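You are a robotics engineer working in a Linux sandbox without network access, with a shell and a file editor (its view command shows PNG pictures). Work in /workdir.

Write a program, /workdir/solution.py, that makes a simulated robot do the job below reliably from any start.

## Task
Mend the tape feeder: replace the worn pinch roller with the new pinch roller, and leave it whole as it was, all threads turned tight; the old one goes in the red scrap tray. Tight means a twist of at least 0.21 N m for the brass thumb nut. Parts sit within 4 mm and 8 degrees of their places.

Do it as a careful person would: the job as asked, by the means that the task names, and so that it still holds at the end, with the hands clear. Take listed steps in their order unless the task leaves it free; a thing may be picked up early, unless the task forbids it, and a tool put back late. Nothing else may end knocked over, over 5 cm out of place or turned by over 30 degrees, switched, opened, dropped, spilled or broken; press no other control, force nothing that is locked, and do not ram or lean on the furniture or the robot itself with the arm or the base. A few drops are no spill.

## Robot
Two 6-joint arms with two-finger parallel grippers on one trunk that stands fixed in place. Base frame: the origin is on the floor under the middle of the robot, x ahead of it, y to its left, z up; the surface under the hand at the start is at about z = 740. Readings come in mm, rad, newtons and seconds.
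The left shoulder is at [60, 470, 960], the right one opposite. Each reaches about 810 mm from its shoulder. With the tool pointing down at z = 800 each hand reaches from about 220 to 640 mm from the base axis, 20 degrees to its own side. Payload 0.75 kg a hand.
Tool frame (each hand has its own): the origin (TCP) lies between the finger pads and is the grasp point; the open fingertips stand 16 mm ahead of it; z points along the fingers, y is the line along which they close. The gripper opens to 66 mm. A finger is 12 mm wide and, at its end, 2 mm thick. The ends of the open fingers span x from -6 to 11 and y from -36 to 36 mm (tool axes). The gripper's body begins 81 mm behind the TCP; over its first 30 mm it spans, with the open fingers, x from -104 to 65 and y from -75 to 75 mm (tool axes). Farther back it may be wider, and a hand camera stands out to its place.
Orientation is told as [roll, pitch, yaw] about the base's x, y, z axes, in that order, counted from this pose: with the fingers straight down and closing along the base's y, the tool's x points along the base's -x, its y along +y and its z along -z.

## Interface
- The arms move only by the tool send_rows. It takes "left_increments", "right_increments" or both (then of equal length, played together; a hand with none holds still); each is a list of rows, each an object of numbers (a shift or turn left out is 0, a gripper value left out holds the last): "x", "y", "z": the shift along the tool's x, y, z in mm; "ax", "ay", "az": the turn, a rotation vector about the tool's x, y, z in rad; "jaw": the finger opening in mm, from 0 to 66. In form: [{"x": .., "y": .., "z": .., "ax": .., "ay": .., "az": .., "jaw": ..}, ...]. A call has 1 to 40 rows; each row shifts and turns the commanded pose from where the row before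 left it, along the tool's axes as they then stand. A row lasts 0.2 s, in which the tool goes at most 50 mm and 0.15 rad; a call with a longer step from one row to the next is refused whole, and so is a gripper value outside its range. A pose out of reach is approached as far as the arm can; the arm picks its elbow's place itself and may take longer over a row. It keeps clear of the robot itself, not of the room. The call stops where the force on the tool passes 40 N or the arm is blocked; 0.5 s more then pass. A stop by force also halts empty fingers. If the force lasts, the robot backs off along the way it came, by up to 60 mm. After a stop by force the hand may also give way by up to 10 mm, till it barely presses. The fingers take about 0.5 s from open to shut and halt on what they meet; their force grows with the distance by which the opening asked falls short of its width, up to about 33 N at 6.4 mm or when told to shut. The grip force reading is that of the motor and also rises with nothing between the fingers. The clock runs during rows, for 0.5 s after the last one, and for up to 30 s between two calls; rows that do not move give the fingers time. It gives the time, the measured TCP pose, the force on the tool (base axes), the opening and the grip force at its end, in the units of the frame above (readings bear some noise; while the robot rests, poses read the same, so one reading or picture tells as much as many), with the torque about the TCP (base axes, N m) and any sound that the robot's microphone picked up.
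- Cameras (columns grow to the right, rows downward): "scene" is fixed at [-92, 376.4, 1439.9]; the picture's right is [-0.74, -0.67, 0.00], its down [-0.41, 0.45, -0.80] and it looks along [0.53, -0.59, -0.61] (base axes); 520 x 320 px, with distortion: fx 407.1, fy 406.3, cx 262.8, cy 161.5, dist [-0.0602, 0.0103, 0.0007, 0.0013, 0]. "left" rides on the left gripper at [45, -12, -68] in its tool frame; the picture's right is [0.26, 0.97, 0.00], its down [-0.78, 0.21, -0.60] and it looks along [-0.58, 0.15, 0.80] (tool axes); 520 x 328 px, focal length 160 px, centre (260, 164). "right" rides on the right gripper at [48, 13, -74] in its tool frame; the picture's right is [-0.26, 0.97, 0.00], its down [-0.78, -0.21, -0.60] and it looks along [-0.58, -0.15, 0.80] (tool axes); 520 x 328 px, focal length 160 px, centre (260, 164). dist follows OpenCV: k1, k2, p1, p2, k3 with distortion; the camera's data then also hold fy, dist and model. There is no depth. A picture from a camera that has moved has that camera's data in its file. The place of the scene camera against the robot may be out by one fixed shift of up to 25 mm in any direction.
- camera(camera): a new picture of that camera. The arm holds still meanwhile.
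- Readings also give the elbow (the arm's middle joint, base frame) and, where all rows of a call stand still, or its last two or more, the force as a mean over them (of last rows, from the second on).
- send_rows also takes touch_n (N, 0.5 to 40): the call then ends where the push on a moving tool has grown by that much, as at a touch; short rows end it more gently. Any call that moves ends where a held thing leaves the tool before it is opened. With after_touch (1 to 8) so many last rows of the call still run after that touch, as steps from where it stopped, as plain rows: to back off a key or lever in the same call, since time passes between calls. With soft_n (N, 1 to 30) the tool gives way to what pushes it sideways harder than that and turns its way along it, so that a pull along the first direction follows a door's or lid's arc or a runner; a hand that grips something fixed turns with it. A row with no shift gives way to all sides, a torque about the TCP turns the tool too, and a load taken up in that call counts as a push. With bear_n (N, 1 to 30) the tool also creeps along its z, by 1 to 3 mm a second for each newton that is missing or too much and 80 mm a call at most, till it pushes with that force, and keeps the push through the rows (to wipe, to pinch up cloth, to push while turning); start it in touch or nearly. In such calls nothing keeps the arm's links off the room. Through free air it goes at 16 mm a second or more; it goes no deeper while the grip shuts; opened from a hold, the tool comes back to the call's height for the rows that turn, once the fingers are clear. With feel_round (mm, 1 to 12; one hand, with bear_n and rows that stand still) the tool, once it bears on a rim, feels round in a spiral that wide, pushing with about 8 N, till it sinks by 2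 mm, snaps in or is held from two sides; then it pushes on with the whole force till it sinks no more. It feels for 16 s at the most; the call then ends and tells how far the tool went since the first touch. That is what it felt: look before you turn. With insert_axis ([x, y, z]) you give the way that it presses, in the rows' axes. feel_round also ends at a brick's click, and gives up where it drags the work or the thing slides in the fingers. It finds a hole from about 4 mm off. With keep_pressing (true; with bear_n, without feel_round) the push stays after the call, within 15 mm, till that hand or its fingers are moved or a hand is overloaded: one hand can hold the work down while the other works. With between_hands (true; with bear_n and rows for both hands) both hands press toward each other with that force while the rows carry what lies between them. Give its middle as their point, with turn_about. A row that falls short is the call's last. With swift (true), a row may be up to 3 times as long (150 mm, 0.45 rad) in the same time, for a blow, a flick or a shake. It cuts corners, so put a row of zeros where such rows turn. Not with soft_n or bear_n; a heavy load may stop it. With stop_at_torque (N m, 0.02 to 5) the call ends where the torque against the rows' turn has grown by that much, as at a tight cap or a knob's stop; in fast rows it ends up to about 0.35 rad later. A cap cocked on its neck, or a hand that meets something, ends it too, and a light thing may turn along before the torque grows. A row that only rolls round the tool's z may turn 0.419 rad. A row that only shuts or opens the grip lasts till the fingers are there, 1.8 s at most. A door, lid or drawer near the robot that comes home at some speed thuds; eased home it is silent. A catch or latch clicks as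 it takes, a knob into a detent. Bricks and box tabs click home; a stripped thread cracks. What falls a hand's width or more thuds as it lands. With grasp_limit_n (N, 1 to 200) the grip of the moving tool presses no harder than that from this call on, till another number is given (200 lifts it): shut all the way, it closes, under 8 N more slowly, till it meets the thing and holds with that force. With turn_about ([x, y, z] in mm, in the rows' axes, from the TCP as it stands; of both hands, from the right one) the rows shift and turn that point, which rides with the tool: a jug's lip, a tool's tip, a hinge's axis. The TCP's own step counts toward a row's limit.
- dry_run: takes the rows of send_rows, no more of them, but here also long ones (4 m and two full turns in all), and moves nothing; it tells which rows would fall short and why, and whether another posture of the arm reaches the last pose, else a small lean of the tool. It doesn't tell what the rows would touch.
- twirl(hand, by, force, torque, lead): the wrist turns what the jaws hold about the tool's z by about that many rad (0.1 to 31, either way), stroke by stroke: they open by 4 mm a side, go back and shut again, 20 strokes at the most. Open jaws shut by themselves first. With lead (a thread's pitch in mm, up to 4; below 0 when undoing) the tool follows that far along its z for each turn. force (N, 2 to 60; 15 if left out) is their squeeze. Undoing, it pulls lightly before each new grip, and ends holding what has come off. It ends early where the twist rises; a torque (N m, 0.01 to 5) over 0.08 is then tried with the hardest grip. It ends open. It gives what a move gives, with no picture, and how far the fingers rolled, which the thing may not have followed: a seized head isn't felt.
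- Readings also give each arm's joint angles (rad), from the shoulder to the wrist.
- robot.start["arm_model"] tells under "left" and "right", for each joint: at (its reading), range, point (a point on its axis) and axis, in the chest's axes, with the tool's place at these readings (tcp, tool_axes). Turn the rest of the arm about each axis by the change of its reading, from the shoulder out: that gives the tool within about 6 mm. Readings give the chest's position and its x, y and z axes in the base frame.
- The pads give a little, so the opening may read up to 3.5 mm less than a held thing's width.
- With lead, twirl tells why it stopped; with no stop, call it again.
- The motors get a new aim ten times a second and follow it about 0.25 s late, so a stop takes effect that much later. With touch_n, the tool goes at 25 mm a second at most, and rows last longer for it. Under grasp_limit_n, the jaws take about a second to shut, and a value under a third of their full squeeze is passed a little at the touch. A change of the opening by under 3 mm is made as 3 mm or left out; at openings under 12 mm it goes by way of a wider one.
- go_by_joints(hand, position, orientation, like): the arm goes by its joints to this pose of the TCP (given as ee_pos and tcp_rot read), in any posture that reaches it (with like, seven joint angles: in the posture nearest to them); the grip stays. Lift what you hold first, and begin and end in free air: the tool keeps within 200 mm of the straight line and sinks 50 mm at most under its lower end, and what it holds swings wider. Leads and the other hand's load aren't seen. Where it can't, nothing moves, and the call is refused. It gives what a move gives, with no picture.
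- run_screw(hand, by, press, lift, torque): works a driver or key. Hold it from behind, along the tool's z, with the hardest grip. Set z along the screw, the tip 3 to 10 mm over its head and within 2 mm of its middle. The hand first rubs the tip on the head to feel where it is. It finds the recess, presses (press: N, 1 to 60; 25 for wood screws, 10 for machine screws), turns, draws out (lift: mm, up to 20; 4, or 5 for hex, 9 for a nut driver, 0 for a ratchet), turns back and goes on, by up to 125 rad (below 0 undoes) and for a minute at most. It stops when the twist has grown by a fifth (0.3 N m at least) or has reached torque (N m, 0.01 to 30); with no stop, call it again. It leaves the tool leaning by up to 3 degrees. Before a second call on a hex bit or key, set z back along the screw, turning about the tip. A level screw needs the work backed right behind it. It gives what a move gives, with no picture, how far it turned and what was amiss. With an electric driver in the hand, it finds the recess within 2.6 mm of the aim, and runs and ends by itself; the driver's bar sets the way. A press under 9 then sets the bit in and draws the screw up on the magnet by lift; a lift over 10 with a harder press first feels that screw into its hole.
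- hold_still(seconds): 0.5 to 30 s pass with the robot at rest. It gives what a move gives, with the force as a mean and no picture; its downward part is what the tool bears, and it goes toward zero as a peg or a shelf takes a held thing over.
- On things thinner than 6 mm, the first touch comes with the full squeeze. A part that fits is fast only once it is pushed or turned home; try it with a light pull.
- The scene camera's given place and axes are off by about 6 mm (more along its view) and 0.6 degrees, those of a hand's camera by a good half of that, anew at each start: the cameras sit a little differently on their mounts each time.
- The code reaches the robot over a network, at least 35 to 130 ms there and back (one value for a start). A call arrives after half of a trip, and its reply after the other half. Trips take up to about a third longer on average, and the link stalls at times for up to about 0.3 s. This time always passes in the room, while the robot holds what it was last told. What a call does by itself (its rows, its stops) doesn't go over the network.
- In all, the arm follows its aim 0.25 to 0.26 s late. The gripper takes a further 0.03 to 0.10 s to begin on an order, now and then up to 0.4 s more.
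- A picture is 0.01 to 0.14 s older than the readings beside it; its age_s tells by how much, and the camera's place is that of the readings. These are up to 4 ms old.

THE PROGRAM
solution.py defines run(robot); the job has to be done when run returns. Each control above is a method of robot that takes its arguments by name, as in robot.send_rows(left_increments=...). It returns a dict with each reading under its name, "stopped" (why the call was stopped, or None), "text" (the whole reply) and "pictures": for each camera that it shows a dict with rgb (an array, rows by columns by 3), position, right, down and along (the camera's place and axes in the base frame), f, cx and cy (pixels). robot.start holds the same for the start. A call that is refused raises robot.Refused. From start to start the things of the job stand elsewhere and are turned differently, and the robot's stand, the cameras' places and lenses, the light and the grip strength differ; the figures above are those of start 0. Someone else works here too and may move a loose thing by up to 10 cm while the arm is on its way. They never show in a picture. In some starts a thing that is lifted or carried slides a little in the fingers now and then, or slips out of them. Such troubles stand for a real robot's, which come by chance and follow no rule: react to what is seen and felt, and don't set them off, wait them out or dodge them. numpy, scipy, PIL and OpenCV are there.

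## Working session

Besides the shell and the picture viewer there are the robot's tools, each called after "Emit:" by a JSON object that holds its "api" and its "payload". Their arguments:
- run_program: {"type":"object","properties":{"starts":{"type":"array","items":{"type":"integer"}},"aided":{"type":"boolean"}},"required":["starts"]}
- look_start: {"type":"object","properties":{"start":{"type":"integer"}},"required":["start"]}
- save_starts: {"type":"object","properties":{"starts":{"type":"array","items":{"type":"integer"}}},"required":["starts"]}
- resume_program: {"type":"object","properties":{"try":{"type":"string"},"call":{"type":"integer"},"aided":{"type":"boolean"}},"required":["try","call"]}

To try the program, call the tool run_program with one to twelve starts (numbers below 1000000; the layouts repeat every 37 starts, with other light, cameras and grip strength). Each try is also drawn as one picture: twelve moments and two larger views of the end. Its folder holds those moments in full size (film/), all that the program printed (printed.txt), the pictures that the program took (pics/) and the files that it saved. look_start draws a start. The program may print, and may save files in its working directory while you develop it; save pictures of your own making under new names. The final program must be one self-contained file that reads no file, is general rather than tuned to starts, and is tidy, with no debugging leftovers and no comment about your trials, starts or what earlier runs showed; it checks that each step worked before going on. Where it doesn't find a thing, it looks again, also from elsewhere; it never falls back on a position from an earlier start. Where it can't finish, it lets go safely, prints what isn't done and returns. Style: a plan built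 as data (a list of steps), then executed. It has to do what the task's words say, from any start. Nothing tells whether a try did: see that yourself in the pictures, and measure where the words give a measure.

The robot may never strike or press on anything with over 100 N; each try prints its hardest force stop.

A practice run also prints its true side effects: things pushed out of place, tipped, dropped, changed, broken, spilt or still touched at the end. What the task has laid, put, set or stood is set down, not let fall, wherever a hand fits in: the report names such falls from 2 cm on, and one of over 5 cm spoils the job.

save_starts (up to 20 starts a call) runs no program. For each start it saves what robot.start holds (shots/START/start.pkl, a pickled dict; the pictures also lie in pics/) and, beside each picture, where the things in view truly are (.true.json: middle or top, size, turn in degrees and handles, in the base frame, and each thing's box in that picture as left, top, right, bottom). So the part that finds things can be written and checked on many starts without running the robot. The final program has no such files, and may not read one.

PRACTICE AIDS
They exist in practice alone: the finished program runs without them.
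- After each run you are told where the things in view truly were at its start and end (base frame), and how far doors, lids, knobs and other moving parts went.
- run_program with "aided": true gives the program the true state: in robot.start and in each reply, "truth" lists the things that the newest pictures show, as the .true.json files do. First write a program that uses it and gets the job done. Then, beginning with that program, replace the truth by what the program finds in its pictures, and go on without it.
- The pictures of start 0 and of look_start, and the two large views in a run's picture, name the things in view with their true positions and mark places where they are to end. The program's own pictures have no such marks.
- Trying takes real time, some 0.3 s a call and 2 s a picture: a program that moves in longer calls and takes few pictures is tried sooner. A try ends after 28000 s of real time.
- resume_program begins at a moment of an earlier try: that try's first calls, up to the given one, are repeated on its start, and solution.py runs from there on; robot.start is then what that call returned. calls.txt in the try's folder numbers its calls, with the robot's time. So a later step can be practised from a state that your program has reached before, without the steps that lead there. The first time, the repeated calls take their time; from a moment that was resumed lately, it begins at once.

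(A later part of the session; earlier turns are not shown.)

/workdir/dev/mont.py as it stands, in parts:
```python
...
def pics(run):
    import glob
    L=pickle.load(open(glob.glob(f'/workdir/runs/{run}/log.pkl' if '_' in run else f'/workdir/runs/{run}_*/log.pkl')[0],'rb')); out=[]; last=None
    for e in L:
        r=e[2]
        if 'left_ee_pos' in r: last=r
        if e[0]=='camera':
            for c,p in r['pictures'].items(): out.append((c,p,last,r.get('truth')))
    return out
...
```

Emit:
{"api": "run_program", "payload": {"starts": [37,38,39,40,41,42,43,44,45,46,47,56], "aided": true}}

```text
start 37: the program ran to its end; ended at 73 s after 45 calls; force stops 0; side effects: none; picture: runs/015_start37/film.png
truly, at the start (base frame, mm): tape feeder frame middle [369.0, -23.0, 794.0], turned -175.0 degrees; drive roller middle [369.0, -23.0, 772.0], turned -175.0 degrees; new pinch roller middle [561.0, 120.0, 758.0], turned 80.0 degrees; pressure bridge middle [369.0, -23.0, 826.0], turned -175.0 degrees; brass thumb nut middle [438.0, -16.0, 843.0], turned -175.0 degrees; brass thumb nut middle [299.0, -30.0, 843.0], turned -175.0 degrees; worn pinch roller middle [369.0, -23.0, 806.0], turned -175.0 degrees; red scrap tray top [378.0, -266.0, 744.0], turned -1.0 degrees; red scrap tray middle [378.0, -266.0, 760.0], turned -1.0 degrees; leaflet middle [620.0, -196.0, 873.0], turned -92.0 degrees; roller rest middle [475.0, 150.0, 755.0], turned -90.0 degrees
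truly, at the end (base frame, mm): tape feeder frame middle [369.0, -23.0, 794.0], turned -175.0 degrees; drive roller middle [369.0, -23.0, 772.0], turned -175.0 degrees; new pinch roller middle [561.0, 120.0, 758.0], turned 80.0 degrees; pressure bridge middle [369.0, -23.0, 826.0], turned -175.0 degrees; brass thumb nut middle [438.0, -16.0, 843.0], turned -175.0 degrees; brass thumb nut middle [299.0, -30.0, 843.0], turned -175.0 degrees; worn pinch roller middle [369.0, -23.0, 806.0], turned -175.0 degrees; red scrap tray top [378.0, -266.0, 744.0], turned -1.0 degrees; red scrap tray middle [378.0, -266.0, 760.0], turned -1.0 degrees; square sign block middle [305.0, -620.0, 755.0], turned -104.0 degrees; aluminium spacer middle [380.0, -620.0, 751.0], turned -85.0 degrees; cotton word block middle [460.0, -615.0, 755.0], turned -84.0 degrees; size letter block middle [305.0, -700.0, 755.0], turned -10.0 degrees; thumb nut middle [380.0, -700.0, 745.0], turned 0.0 degrees; wash tub block middle [455.0, -700.0, 755.0], turned -82.0 degrees; leaflet middle [620.0, -196.0, 873.0], turned -92.0 degrees

start 38: the program ran to its end; ended at 75 s after 45 calls; force stops 0; side effects: none; picture: runs/015_start38/film.png
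truly, at the start (base frame, mm): tape feeder frame middle [439.0, -114.0, 794.0], turned -61.0 degrees; drive roller middle [439.0, -114.0, 772.0], turned -61.0 degrees; new pinch roller middle [596.0, 126.0, 758.0], turned -44.0 degrees; pressure bridge middle [439.0, -114.0, 826.0], turned -61.0 degrees; brass thumb nut middle [405.0, -52.0, 843.0], turned -61.0 degrees; brass thumb nut middle [473.0, -175.0, 843.0], turned -61.0 degrees; worn pinch roller middle [439.0, -114.0, 806.0], turned -61.0 degrees; red scrap tray top [465.0, -370.0, 744.0], turned -90.0 degrees; red scrap tray middle [465.0, -370.0, 760.0], turned -90.0 degrees; roller rest middle [475.0, 150.0, 755.0], turned -90.0 degrees
truly, at the end (base frame, mm): tape feeder frame middle [439.0, -114.0, 794.0], turned -61.0 degrees; drive roller middle [439.0, -114.0, 772.0], turned -61.0 degrees; new pinch roller middle [596.0, 126.0, 758.0], turned -44.0 degrees; pressure bridge middle [439.0, -114.0, 826.0], turned -61.0 degrees; brass thumb nut middle [405.0, -52.0, 843.0], turned -61.0 degrees; brass thumb nut middle [473.0, -175.0, 843.0], turned -61.0 degrees; worn pinch roller middle [439.0, -114.0, 806.0], turned -61.0 degrees; red scrap tray top [465.0, -370.0, 744.0], turned -90.0 degrees; red scrap tray middle [465.0, -370.0, 760.0], turned -90.0 degrees; square sign block middle [305.0, -620.0, 755.0], turned -104.0 degrees; aluminium spacer middle [380.0, -620.0, 751.0], turned -85.0 degrees; cotton word block middle [460.0, -615.0, 755.0], turned -84.0 degrees; size letter block middle [305.0, -700.0, 755.0], turned -10.0 degrees; thumb nut middle [380.0, -700.0, 745.0], turned 0.0 degrees; wash tub block middle [455.0, -700.0, 755.0], turned -82.0 degrees; roller rest middle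 [475.0, 150.0, 755.0], turned -90.0 degrees

start 39: the program ran to its end; ended at 76 s after 45 calls; force stops 0; side effects: none; picture: runs/015_start39/film.png
truly, at the start (base frame, mm): tape feeder frame middle [382.0, 37.0, 794.0], turned -89.0 degrees; drive roller middle [382.0, 37.0, 772.0], turned -89.0 degrees; new pinch roller middle [369.0, 289.0, 758.0], turned -143.0 degrees; pressure bridge middle [382.0, 37.0, 826.0], turned -89.0 degrees; brass thumb nut middle [382.0, 107.0, 843.0], turned -89.0 degrees; brass thumb nut middle [383.0, -33.0, 843.0], turned -89.0 degrees; worn pinch roller middle [382.0, 37.0, 806.0], turned -89.0 degrees; red scrap tray top [515.0, -220.0, 744.0], turned -90.0 degrees; red scrap tray middle [515.0, -220.0, 760.0], turned -90.0 degrees; roller rest middle [525.0, 300.0, 755.0], turned -90.0 degrees; leaflet middle [749.0, -52.0, 873.0], turned -85.0 degrees
truly, at the end (base frame, mm): tape feeder frame middle [382.0, 37.0, 794.0], turned -89.0 degrees; drive roller middle [382.0, 37.0, 772.0], turned -89.0 degrees; new pinch roller middle [369.0, 289.0, 758.0], turned -143.0 degrees; pressure bridge middle [382.0, 37.0, 826.0], turned -89.0 degrees; brass thumb nut middle [382.0, 107.0, 843.0], turned -89.0 degrees; brass thumb nut middle [383.0, -33.0, 843.0], turned -89.0 degrees; worn pinch roller middle [382.0, 37.0, 806.0], turned -89.0 degrees; red scrap tray top [515.0, -220.0, 744.0], turned -90.0 degrees; square sign block middle [355.0, -470.0, 755.0], turned -104.0 degrees; size letter block middle [355.0, -550.0, 755.0], turned -10.0 degrees; aluminium spacer middle [430.0, -470.0, 751.0], turned -85.0 degrees; thumb nut middle [430.0, -550.0, 745.0], turned 0.0 degrees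; cotton word block middle [510.0, -465.0, 755.0], turned -84.0 degrees; wash tub block middle [505.0, -550.0, 755.0], turned -82.0 degrees; roller rest middle [525.0, 300.0, 755.0], turned -90.0 degrees; red scrap tray middle [515.0, -220.0, 760.0], turned -90.0 degrees

start 40: the program ran to its end; ended at 75 s after 45 calls; force stops 0; side effects: none; picture: runs/015_start40/film.png
truly, at the start (base frame, mm): tape feeder frame middle [402.0, -46.0, 794.0], turned -93.0 degrees; drive roller middle [402.0, -46.0, 772.0], turned -93.0 degrees; new pinch roller middle [330.0, 147.0, 758.0], turned 177.0 degrees; pressure bridge middle [402.0, -46.0, 826.0], turned -93.0 degrees; brass thumb nut middle [405.0, 24.0, 843.0], turned -93.0 degrees; brass thumb nut middle [399.0, -116.0, 843.0], turned -93.0 degrees; worn pinch roller middle [402.0, -46.0, 806.0], turned -93.0 degrees; red scrap tray top [465.0, -320.0, 744.0], turned -90.0 degrees; roller rest middle [475.0, 200.0, 755.0], turned -90.0 degrees; red scrap tray middle [465.0, -320.0, 760.0], turned -90.0 degrees; leaflet middle [692.0, -82.0, 873.0], turned -93.0 degrees
truly, at the end (base frame, mm): tape feeder frame middle [402.0, -46.0, 794.0], turned -93.0 degrees; drive roller middle [402.0, -46.0, 772.0], turned -93.0 degrees; new pinch roller middle [330.0, 147.0, 758.0], turned 177.0 degrees; pressure bridge middle [402.0, -46.0, 826.0], turned -93.0 degrees; brass thumb nut middle [405.0, 24.0, 843.0], turned -93.0 degrees; brass thumb nut middle [399.0, -116.0, 843.0], turned -93.0 degrees; worn pinch roller middle [402.0, -46.0, 806.0], turned -93.0 degrees; red scrap tray top [465.0, -320.0, 744.0], turned -90.0 degrees; square sign block middle [305.0, -570.0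, 755.0], turned -104.0 degrees; aluminium spacer middle [380.0, -570.0, 751.0], turned -85.0 degrees; red scrap tray middle [465.0, -320.0, 760.0], turned -90.0 degrees; cotton word block middle [460.0, -565.0, 755.0], turned -84.0 degrees; size letter block middle [305.0, -650.0, 755.0], turned -10.0 degrees; thumb nut middle [380.0, -650.0, 745.0], turned 0.0 degrees; wash tub block middle [455.0, -650.0, 755.0], turned -82.0 degrees; roller rest middle [475.0, 200.0, 755.0], turned -90.0 degrees

start 41: the program ran to its end; ended at 73 s after 45 calls; force stops 0; side effects: none; picture: runs/015_start41/film.png
truly, at the start (base frame, mm): tape feeder frame middle [450.0, 92.0, 794.0], turned -84.0 degrees; drive roller middle [450.0, 92.0, 772.0], turned -84.0 degrees; new pinch roller middle [593.0, -70.0, 758.0], turned 172.0 degrees; pressure bridge middle [450.0, 92.0, 826.0], turned -84.0 degrees; brass thumb nut middle [443.0, 162.0, 843.0], turned -84.0 degrees; brass thumb nut middle [457.0, 22.0, 843.0], turned -84.0 degrees; worn pinch roller middle [450.0, 92.0, 806.0], turned -84.0 degrees; red scrap tray top [519.0, -216.0, 744.0], turned -158.0 degrees; red scrap tray middle [519.0, -216.0, 760.0], turned -158.0 degrees; roller rest middle [575.0, 150.0, 755.0], turned -90.0 degrees
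truly, at the end (base frame, mm): tape feeder frame middle [450.0, 92.0, 794.0], turned -84.0 degrees; drive roller middle [450.0, 92.0, 772.0], turned -84.0 degrees; new pinch roller middle [593.0, -70.0, 758.0], turned 172.0 degrees; pressure bridge middle [450.0, 92.0, 826.0], turned -84.0 degrees; brass thumb nut middle [443.0, 162.0, 843.0], turned -84.0 degrees; brass thumb nut middle [457.0, 22.0, 843.0], turned -84.0 degrees; worn pinch roller middle [450.0, 92.0, 806.0], turned -84.0 degrees; red scrap tray top [519.0, -216.0, 744.0], turned -158.0 degrees; square sign block middle [405.0, -620.0, 755.0], turned -104.0 degrees; aluminium spacer middle [480.0, -620.0, 751.0], turned -85.0 degrees; red scrap tray middle [519.0, -216.0, 760.0], turned -158.0 degrees; size letter block middle [405.0, -700.0, 755.0], turned -10.0 degrees; cotton word block middle [560.0, -615.0, 755.0], turned -84.0 degrees

start 42: the program ran to its end; ended at 79 s after 45 calls; force stops 0; side effects: none; picture: runs/015_start42/film.png
truly, at the start (base frame, mm): tape feeder frame middle [393.0, 125.0, 794.0], turned -82.0 degrees; drive roller middle [393.0, 125.0, 772.0], turned -82.0 degrees; new pinch roller middle [538.0, 368.0, 758.0], turned 112.0 degrees; pressure bridge middle [393.0, 125.0, 826.0], turned -82.0 degrees; brass thumb nut middle [383.0, 195.0, 843.0], turned -82.0 degrees; brass thumb nut middle [402.0, 56.0, 843.0], turned -82.0 degrees; worn pinch roller middle [393.0, 125.0, 806.0], turned -82.0 degrees; red scrap tray top [515.0, -220.0, 744.0], turned -90.0 degrees; red scrap tray middle [515.0, -220.0, 760.0], turned -90.0 degrees; roller rest middle [421.0, 318.0, 755.0], turned -52.0 degrees
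truly, at the end (base frame, mm): tape feeder frame middle [393.0, 125.0, 794.0], turned -82.0 degrees; drive roller middle [393.0, 125.0, 772.0], turned -82.0 degrees; new pinch roller middle [538.0, 368.0, 758.0], turned 112.0 degrees; pressure bridge middle [393.0, 125.0, 826.0], turned -82.0 degrees; brass thumb nut middle [383.0, 195.0, 843.0], turned -82.0 degrees; brass thumb nut middle [402.0, 56.0, 843.0], turned -82.0 degrees; worn pinch roller middle [393.0, 125.0, 806.0], turned -82.0 degrees; red scrap tray top [515.0, -220.0, 744.0], turned -90.0 degrees; square sign block middle [355.0, -470.0, 755.0], turned -104.0 degrees; size letter block middle [355.0, -550.0, 755.0], turned -10.0 degrees; aluminium spacer middle [430.0, -470.0, 751.0], turned -85.0 degrees; roller rest middle [421.0, 318.0, 755.0], turned -52.0 degrees; thumb nut middle [430.0, -550.0, 745.0], turned 0.0 degrees; cotton word block middle [510.0, -465.0, 755.0], turned -84.0 degrees; wash tub block middle [505.0, -550.0, 755.0], turned -82.0 degrees; red scrap tray middle [515.0, -220.0, 760.0], turned -90.0 degrees

start 43: the program ran to its end; ended at 79 s after 45 calls; force stops 0; side effects: none; picture: runs/015_start43/film.png
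truly, at the start (base frame, mm): tape feeder frame middle [356.0, 189.0, 794.0], turned -62.0 degrees; drive roller middle [356.0, 189.0, 772.0], turned -62.0 degrees; new pinch roller middle [509.0, 179.0, 758.0], turned 110.0 degrees; pressure bridge middle [356.0, 189.0, 826.0], turned -62.0 degrees; brass thumb nut middle [323.0, 251.0, 843.0], turned -62.0 degrees; brass thumb nut middle [389.0, 127.0, 843.0], turned -62.0 degrees; worn pinch roller middle [356.0, 189.0, 806.0], turned -62.0 degrees; red scrap tray top [515.0, -120.0, 744.0], turned -90.0 degrees; red scrap tray middle [515.0, -120.0, 760.0], turned -90.0 degrees; roller rest middle [525.0, 400.0, 755.0], turned -90.0 degrees; leaflet middle [701.0, 62.0, 873.0], turned -89.0 degrees; square sign block middle [355.0, -370.0, 755.0], turned -104.0 degrees; aluminium spacer middle [430.0, -370.0, 751.0], turned -85.0 degrees
truly, at the end (base frame, mm): tape feeder frame middle [356.0, 189.0, 794.0], turned -62.0 degrees; drive roller middle [356.0, 189.0, 772.0], turned -62.0 degrees; new pinch roller middle [509.0, 179.0, 758.0], turned 110.0 degrees; pressure bridge middle [356.0, 189.0, 826.0], turned -62.0 degrees; brass thumb nut middle [323.0, 251.0, 843.0], turned -62.0 degrees; brass thumb nut middle [389.0, 127.0, 843.0], turned -62.0 degrees; worn pinch roller middle [356.0, 189.0, 806.0], turned -62.0 degrees; red scrap tray top [515.0, -120.0, 744.0], turned -90.0 degrees; size letter block middle [355.0, -450.0, 755.0], turned -10.0 degrees; square sign block middle [355.0, -370.0, 755.0], turned -104.0 degrees; aluminium spacer middle [430.0, -370.0, 751.0], turned -85.0 degrees; thumb nut middle [430.0, -450.0, 745.0], turned 0.0 degrees; wash tub block middle [505.0, -450.0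, 755.0], turned -82.0 degrees; cotton word block middle [510.0, -365.0, 755.0], turned -84.0 degrees; roller rest middle [525.0, 400.0, 755.0], turned -90.0 degrees; type holder middle [435.0, -640.0, 757.0], turned -90.0 degrees

start 44: the program ran to its end; ended at 78 s after 45 calls; force stops 0; side effects: none; picture: runs/015_start44/film.png
truly, at the start (base frame, mm): tape feeder frame middle [429.0, -84.0, 794.0], turned -77.0 degrees; drive roller middle [429.0, -84.0, 772.0], turned -77.0 degrees; new pinch roller middle [271.0, 128.0, 758.0], turned -152.0 degrees; pressure bridge middle [429.0, -84.0, 826.0], turned -77.0 degrees; brass thumb nut middle [414.0, -16.0, 843.0], turned -77.0 degrees; brass thumb nut middle [444.0, -153.0, 843.0], turned -77.0 degrees; worn pinch roller middle [429.0, -84.0, 806.0], turned -77.0 degrees; red scrap tray top [465.0, -370.0, 744.0], turned -90.0 degrees; red scrap tray middle [465.0, -370.0, 760.0], turned -90.0 degrees; roller rest middle [475.0, 150.0, 755.0], turned -90.0 degrees; cotton word block middle [460.0, -615.0, 755.0], turned -84.0 degrees; aluminium spacer middle [380.0, -620.0, 751.0], turned -85.0 degrees; leaflet middle [723.0, -207.0, 873.0], turned -90.0 degrees; square sign block middle [305.0, -620.0, 755.0], turned -104.0 degrees
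truly, at the end (base frame, mm): tape feeder frame middle [429.0, -84.0, 794.0], turned -77.0 degrees; drive roller middle [429.0, -84.0, 772.0], turned -77.0 degrees; new pinch roller middle [271.0, 128.0, 758.0], turned -152.0 degrees; pressure bridge middle [429.0, -84.0, 826.0], turned -77.0 degrees; brass thumb nut middle [414.0, -16.0, 843.0], turned -77.0 degrees; brass thumb nut middle [444.0, -153.0, 843.0], turned -77.0 degrees; worn pinch roller middle [429.0, -84.0, 806.0], turned -77.0 degrees; red scrap tray top [465.0, -370.0, 744.0], turned -90.0 degrees; red scrap tray middle [465.0, -370.0, 760.0], turned -90.0 degrees; square sign block middle [305.0, -620.0, 755.0], turned -104.0 degrees; aluminium spacer middle [380.0, -620.0, 751.0], turned -85.0 degrees; cotton word block middle [460.0, -615.0, 755.0], turned -84.0 degrees; size letter block middle [305.0, -700.0, 755.0], turned -10.0 degrees; thumb nut middle [380.0, -700.0, 745.0], turned 0.0 degrees; wash tub block middle [455.0, -700.0, 755.0], turned -82.0 degrees

start 45: the program ran to its end; ended at 76 s after 45 calls; force stops 0; side effects: none; picture: runs/015_start45/film.png
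truly, at the start (base frame, mm): tape feeder frame middle [441.0, 50.0, 794.0], turned -49.0 degrees; drive roller middle [441.0, 50.0, 772.0], turned -49.0 degrees; new pinch roller middle [327.0, 341.0, 758.0], turned -128.0 degrees; pressure bridge middle [441.0, 50.0, 826.0], turned -49.0 degrees; brass thumb nut middle [395.0, 102.0, 843.0], turned -49.0 degrees; brass thumb nut middle [487.0, -3.0, 843.0], turned -49.0 degrees; worn pinch roller middle [441.0, 50.0, 806.0], turned -49.0 degrees; red scrap tray top [465.0, -170.0, 744.0], turned -90.0 degrees; red scrap tray middle [465.0, -170.0, 760.0], turned -90.0 degrees; roller rest middle [475.0, 350.0, 755.0], turned -90.0 degrees
truly, at the end (base frame, mm): tape feeder frame middle [441.0, 50.0, 794.0], turned -49.0 degrees; drive roller middle [441.0, 50.0, 772.0], turned -49.0 degrees; new pinch roller middle [327.0, 341.0, 758.0], turned -128.0 degrees; pressure bridge middle [441.0, 50.0, 826.0], turned -49.0 degrees; brass thumb nut middle [395.0, 102.0, 843.0], turned -49.0 degrees; brass thumb nut middle [487.0, -3.0, 843.0], turned -49.0 degrees; worn pinch roller middle [441.0, 50.0, 806.0], turned -49.0 degrees; red scrap tray top [465.0, -170.0, 744.0], turned -90.0 degrees; square sign block middle [305.0, -420.0, 755.0], turned -104.0 degrees; size letter block middle [305.0, -500.0, 755.0], turned -10.0 degrees; aluminium spacer middle [380.0, -420.0, 751.0], turned -85.0 degrees; thumb nut middle [380.0, -500.0, 745.0], turned 0.0 degrees; cotton word block middle [460.0, -415.0, 755.0], turned -84.0 degrees; wash tub block middle [455.0, -500.0, 755.0], turned -82.0 degrees; roller rest middle [475.0, 350.0, 755.0], turned -90.0 degrees; type holder middle [385.0, -690.0, 757.0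], turned -90.0 degrees

start 46: the program ran to its end; ended at 71 s after 45 calls; force stops 0; side effects: none; picture: runs/015_start46/film.png
truly, at the start (base frame, mm): tape feeder frame middle [411.0, -35.0, 794.0], turned -73.0 degrees; drive roller middle [411.0, -35.0, 772.0], turned -73.0 degrees; new pinch roller middle [333.0, 152.0, 758.0], turned -108.0 degrees; pressure bridge middle [411.0, -35.0, 826.0], turned -73.0 degrees; brass thumb nut middle [390.0, 32.0, 843.0], turned -73.0 degrees; brass thumb nut middle [432.0, -102.0, 843.0], turned -73.0 degrees; worn pinch roller middle [411.0, -35.0, 806.0], turned -73.0 degrees; red scrap tray top [465.0, -270.0, 744.0], turned -90.0 degrees; roller rest middle [475.0, 250.0, 755.0], turned -90.0 degrees; red scrap tray middle [465.0, -270.0, 760.0], turned -90.0 degrees; leaflet middle [670.0, -100.0, 873.0], turned -88.0 degrees
truly, at the end (base frame, mm): tape feeder frame middle [411.0, -35.0, 794.0], turned -73.0 degrees; drive roller middle [411.0, -35.0, 772.0], turned -73.0 degrees; new pinch roller middle [333.0, 152.0, 758.0], turned -108.0 degrees; pressure bridge middle [411.0, -35.0, 826.0], turned -73.0 degrees; brass thumb nut middle [390.0, 32.0, 843.0], turned -73.0 degrees; brass thumb nut middle [432.0, -102.0, 843.0], turned -73.0 degrees; worn pinch roller middle [411.0, -35.0, 806.0], turned -73.0 degrees; red scrap tray top [465.0, -270.0, 744.0], turned -90.0 degrees; square sign block middle [305.0, -520.0, 755.0], turned -104.0 degrees; aluminium spacer middle [380.0, -520.0, 751.0], turned -85.0 degrees; size letter block middle [305.0, -600.0, 755.0], turned -10.0 degrees; cotton word block middle [460.0, -515.0, 755.0], turned -84.0 degrees;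 thumb nut middle [380.0, -600.0, 745.0], turned 0.0 degrees; red scrap tray middle [465.0, -270.0, 760.0], turned -90.0 degrees; wash tub block middle [455.0, -600.0, 755.0], turned -82.0 degrees; roller rest middle [475.0, 250.0, 755.0], turned -90.0 degrees

start 47: the program ran to its end; ended at 75 s after 45 calls; force stops 0; side effects: none; picture: runs/015_start47/film.png
truly, at the start (base frame, mm): tape feeder frame middle [459.0, -77.0, 794.0], turned -140.0 degrees; drive roller middle [459.0, -77.0, 772.0], turned -140.0 degrees; new pinch roller middle [368.0, 112.0, 758.0], turned -160.0 degrees; pressure bridge middle [459.0, -77.0, 826.0], turned -140.0 degrees; brass thumb nut middle [513.0, -32.0, 843.0], turned -140.0 degrees; brass thumb nut middle [405.0, -121.0, 843.0], turned -140.0 degrees; worn pinch roller middle [459.0, -77.0, 806.0], turned -140.0 degrees; red scrap tray top [565.0, -370.0, 744.0], turned -90.0 degrees; roller rest middle [575.0, 150.0, 755.0], turned -90.0 degrees; leaflet middle [733.0, -14.0, 873.0], turned -93.0 degrees
truly, at the end (base frame, mm): tape feeder frame middle [459.0, -77.0, 794.0], turned -140.0 degrees; drive roller middle [459.0, -77.0, 772.0], turned -140.0 degrees; new pinch roller middle [368.0, 112.0, 758.0], turned -160.0 degrees; pressure bridge middle [459.0, -77.0, 826.0], turned -140.0 degrees; brass thumb nut middle [513.0, -32.0, 843.0], turned -140.0 degrees; brass thumb nut middle [405.0, -121.0, 843.0], turned -140.0 degrees; worn pinch roller middle [459.0, -77.0, 806.0], turned -140.0 degrees; red scrap tray top [565.0, -370.0, 744.0], turned -90.0 degrees; square sign block middle [405.0, -620.0, 755.0], turned -104.0 degrees; aluminium spacer middle [480.0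, -620.0, 751.0], turned -85.0 degrees; red scrap tray middle [565.0, -370.0, 760.0], turned -90.0 degrees; size letter block middle [405.0, -700.0, 755.0], turned -10.0 degrees; cotton word block middle [560.0, -615.0, 755.0], turned -84.0 degrees

start 56: the program ran to its end; ended at 74 s after 44 calls; force stops 0; side effects: none; picture: runs/015_start56/film.png
truly, at the start (base frame, mm): tape feeder frame middle [249.0, 233.0, 794.0], turned -79.0 degrees; drive roller middle [249.0, 233.0, 772.0], turned -79.0 degrees; new pinch roller middle [332.0, 377.0, 758.0], turned -55.0 degrees; pressure bridge middle [249.0, 233.0, 826.0], turned -79.0 degrees; brass thumb nut middle [235.0, 301.0, 843.0], turned -79.0 degrees; brass thumb nut middle [262.0, 164.0, 843.0], turned -79.0 degrees; worn pinch roller middle [249.0, 233.0, 806.0], turned -79.0 degrees; red scrap tray top [555.0, 103.0, 744.0], turned -45.0 degrees; leaflet middle [503.0, 491.0, 873.0], turned -45.0 degrees; roller rest middle [194.0, 477.0, 755.0], turned -45.0 degrees
truly, at the end (base frame, mm): tape feeder frame middle [249.0, 233.0, 794.0], turned -79.0 degrees; drive roller middle [249.0, 233.0, 772.0], turned -79.0 degrees; new pinch roller middle [332.0, 377.0, 758.0], turned -55.0 degrees; pressure bridge middle [249.0, 233.0, 826.0], turned -79.0 degrees; brass thumb nut middle [235.0, 301.0, 843.0], turned -79.0 degrees; brass thumb nut middle [262.0, 164.0, 843.0], turned -79.0 degrees; worn pinch roller middle [249.0, 233.0, 806.0], turned -79.0 degrees; red scrap tray top [555.0, 103.0, 744.0], turned -45.0 degrees; leaflet middle [503.0, 491.0, 873.0], turned -45.0 degrees; roller rest middle [194.0, 477.0, 755.0], turned -45.0 degrees
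```

```bash
cd /workdir && python3 dev/mont.py 015_start37 "range(9)" 3 1.2; grep -v truth runs/015_start37/out.txt | cut -c1-200 | head -60
```

```text
  [call 1 go_by_joints] None []
  travel l t 3.8 inF [301.6 419.  321. ] miss [ 1.6 -1.   1. ] [-0.1 -0.4 -0. ] lag [ -6 -27   6   0  -1  -7] q6 0.00 F [6.6, -1.4, 1.6] [0.02, -0.21, 0.0] jaw 66.0 0.1
  [call 3 go_by_joints] None []
  travel r t 7.2 inF [ 299.6 -420.6  320.1] miss [-0.4 -0.6  0.1] [-0.1 -0.2  0.1] lag [ -3 -21  -2  -1   8  -2] q6 -0.00 F [5.2, 1.3, 2.6] [0.02, -0.19, 0.0] jaw 66.0 0.1
  [pic 0 call 5 scene]
lookout l t 8.2 inF [300.  420.  330.2] miss [0. 0. 0.] [0. 0. 0.] lag [  5   1 -11  -2   2   2] q6 -0.01 F [-5.3, 0.6, -4.9] [-0.08, -0.18, -0.03] jaw 66.0 0.0
  [pic 1 call 7 left]
     mount False [ 48.8 -12.2 -74.3]
lookout l t 9.8 inF [399.6 430.5 329.5] miss [0. 0. 0.] [0. 0. 0.] lag [ -2   5 -21  -2  12   2] q6 0.00 F [-6.0, 0.0, -3.5] [-0.04, -0.12, -0.01] jaw 66.0 0.1
  [pic 2 call 9 left]
     mount True [ 44.1 -10.4 -68.1]
lookout l t 12.5 inF [329.7 200.5 329.1] miss [0. 0. 0.] [0. 0. 0.] lag [  6   2 -21  -1  10  -2] q6 -0.00 F [-6.5, 6.6, -4.9] [-0.07, -0.19, 0.02] jaw 66.0 0.1
  [pic 3 call 11 left]
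     mount True [ 44.1 -10.5 -67.8]
lookout l t 14.5 inF [330.2 199.5 329.7] miss [0. 0. 0.] [0. 0. 0.] lag [ 1 -5 -9  0  1 11] q6 0.79 F [-3.0, 3.4, -1.7] [-0.02, -0.09, -0.01] jaw 66.0 0.0
  [pic 4 call 13 left]
     mount True [ 44.1 -10.5 -67.9]
  travel l t 17.2 inF [300.2 418.5 319.5] miss [ 0.2 -1.5 -0.5] [-0.1 -0.1 -0.2] lag [ -7 -26   0   1  -1  -6] q6 0.00 F [6.0, -2.1, 4.0] [0.09, 0.15, 0.03] jaw 66.0 0.1
lookout r t 18.1 inF [ 299.2 -420.6  328. ] miss [0. 0. 0.] [0. 0. 0.] lag [  8   3 -20  -1   7   8] q6 -0.00 F [-5.0, -1.5, -4.4] [-0.05, -0.18, 0.06] jaw 66.0 0.1
  [pic 5 call 16 right]
     mount True [ 50.5   7.3 -68.9]
lookout r t 19.8 inF [ 397.8 -430.4  329.3] miss [0. 0. 0.] [0. 0. 0.] lag [ -4   8 -26   0  10   0] q6 0.00 F [-6.5, 0.4, -4.1] [0.08, -0.06, 0.0] jaw 66.0 0.0
  [pic 6 call 18 right]
     mount True [ 50.5   7.3 -68.8]
lookout r t 22.4 inF [ 329.9 -201.1  328.1] miss [0. 0. 0.] [0. 0. 0.] lag [  5  -2 -20   3   6  -2] q6 -0.00 F [-5.8, -6.9, -4.3] [-0.07, 0.04, 0.02] jaw 66.0 0.1
  [pic 7 call 20 right]
     mount True [ 50.5   7.3 -68.8]
lookout r t 24.6 inF [ 329.1 -200.   332.3] miss [0. 0. 0.] [0. 0. 0.] lag [  2 -35 -11   2   2  11] q6 0.79 F [1.0, 0.4, -3.0] [0.11, -0.14, 0.0] jaw 66.0 0.1
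  [pic 8 call 22 right]
     mount True [ 50.4   7.3 -68.8]
  travel r t 27.2 inF [101.5 388.6 321.1] miss [1.8 1.  1.1] [-0.2 -0.3 -0.1] lag [-10 -29   8   2  -3 -13] q6 0.01 F [5.8, 1.1, 3.5] [0.01, 0.14, -0.03] jaw 66.0 0.0
  [pic 9 call 25 left]
     mount True [ 44.  -10.5 -67.8]
     fit 23 share 0.60 [  6.1 -10.9  -1.6] [-1.2 -2.1 -0.5]
  [pic 10 call 27 left]
     mount True [ 44.1 -10.6 -67.8]
     fit 23 share 0.72 [-0.6 -0.4 -0.8] [-0.7  0.   0.1]
  [pic 11 call 29 left]
     mount True [ 44.1 -10.6 -67.8]
     fit 23 share 0.75 [-1.   0.1  0.2] [-0.1 -0.   0.3]
  [pic 12 call 31 left]
     mount True [ 44.  -10.8 -67.8]
     fit 23 share 0.72 [ 1.3 -1.7 -0.2] [-0.4 -0.2 -0.4]
  [pic 13 call 33 left]
     mount True [ 43.9 -11.1 -67.8]
     fit 23 share 0.73 [ 0.7 -0.8 -0.5] [ 0.5 -0.2  0.3]
  travel l t 49.9 inF [  33.7 -449.2  319.5] miss [-0.8 -0.4 -0.5] [0.2 0.2 0.1] lag [ -7 -25   0   0   3  -1] q6 -0.01 F [6.3, -1.5, 2.2] [-0.1, -0.19, 0.03] jaw 66.0 0.1
  [pic 14 call 36 right]
     mount True [ 50.4   7.3 -68.7]
     fit 23 share 0.57 [  8.  -22.4   6.5] [-3.6 -0.2  2.3]
  [pic 15 call 38 right]
     mount True [ 50.4   7.3 -68.8]
     fit 23 share 0.66 [ 0.4 -2.4 -2.4] [-0.3  0.1 -0.1]
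  [pic 16 call 40 right]
     mount True [ 50.4   7.4 -68.8]
     fit 23 share 0.69 [ 0.5  3.2 -0.1] [ 0.8  0.  -0. ]
  [pic 17 call 42 right]
     mount True [ 50.2   8.4 -68.7]
     fit 23 share 0.71 [ 1.2  1.8 -0.1] [ 0.4 -0.3 -0.2]
  [pic 18 call 44 right]Traceback (most recent call last):
  File "/workdir/dev/mont.py", line 18, in <module>
    P=pics(sys.argv[1]); idx=eval(sys.argv[2]) if len(sys.argv)>2 else range(len(P))
  File "/workdir/dev/mont.py", line 12, in pics
    r=e[2]
      ~^^^
KeyError: 2
```

View /workdir/v/a.png

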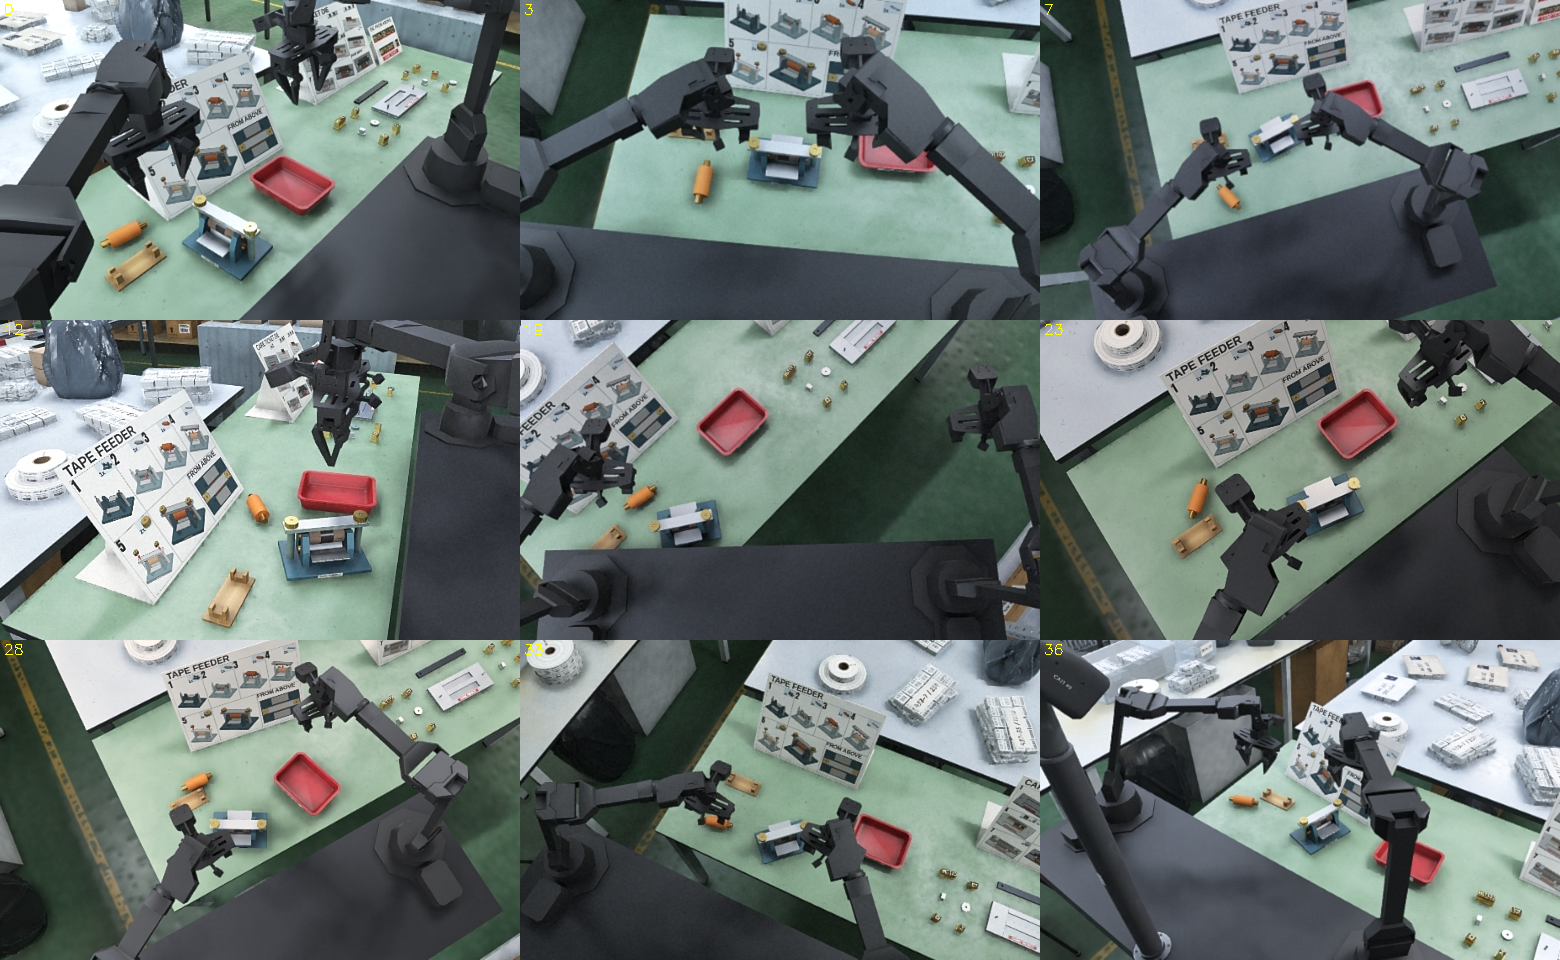

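```bash
cd /workdir && sed -i "s/,'rb')); out=\[\]; last=None/,'rb')); L=L[0] if isinstance(L,tuple) else L; out=[]; last=None/" dev/mont.py && python3 dev/mont.py 015_start37 "range(9)" 3 1.2
```

```text
19
```

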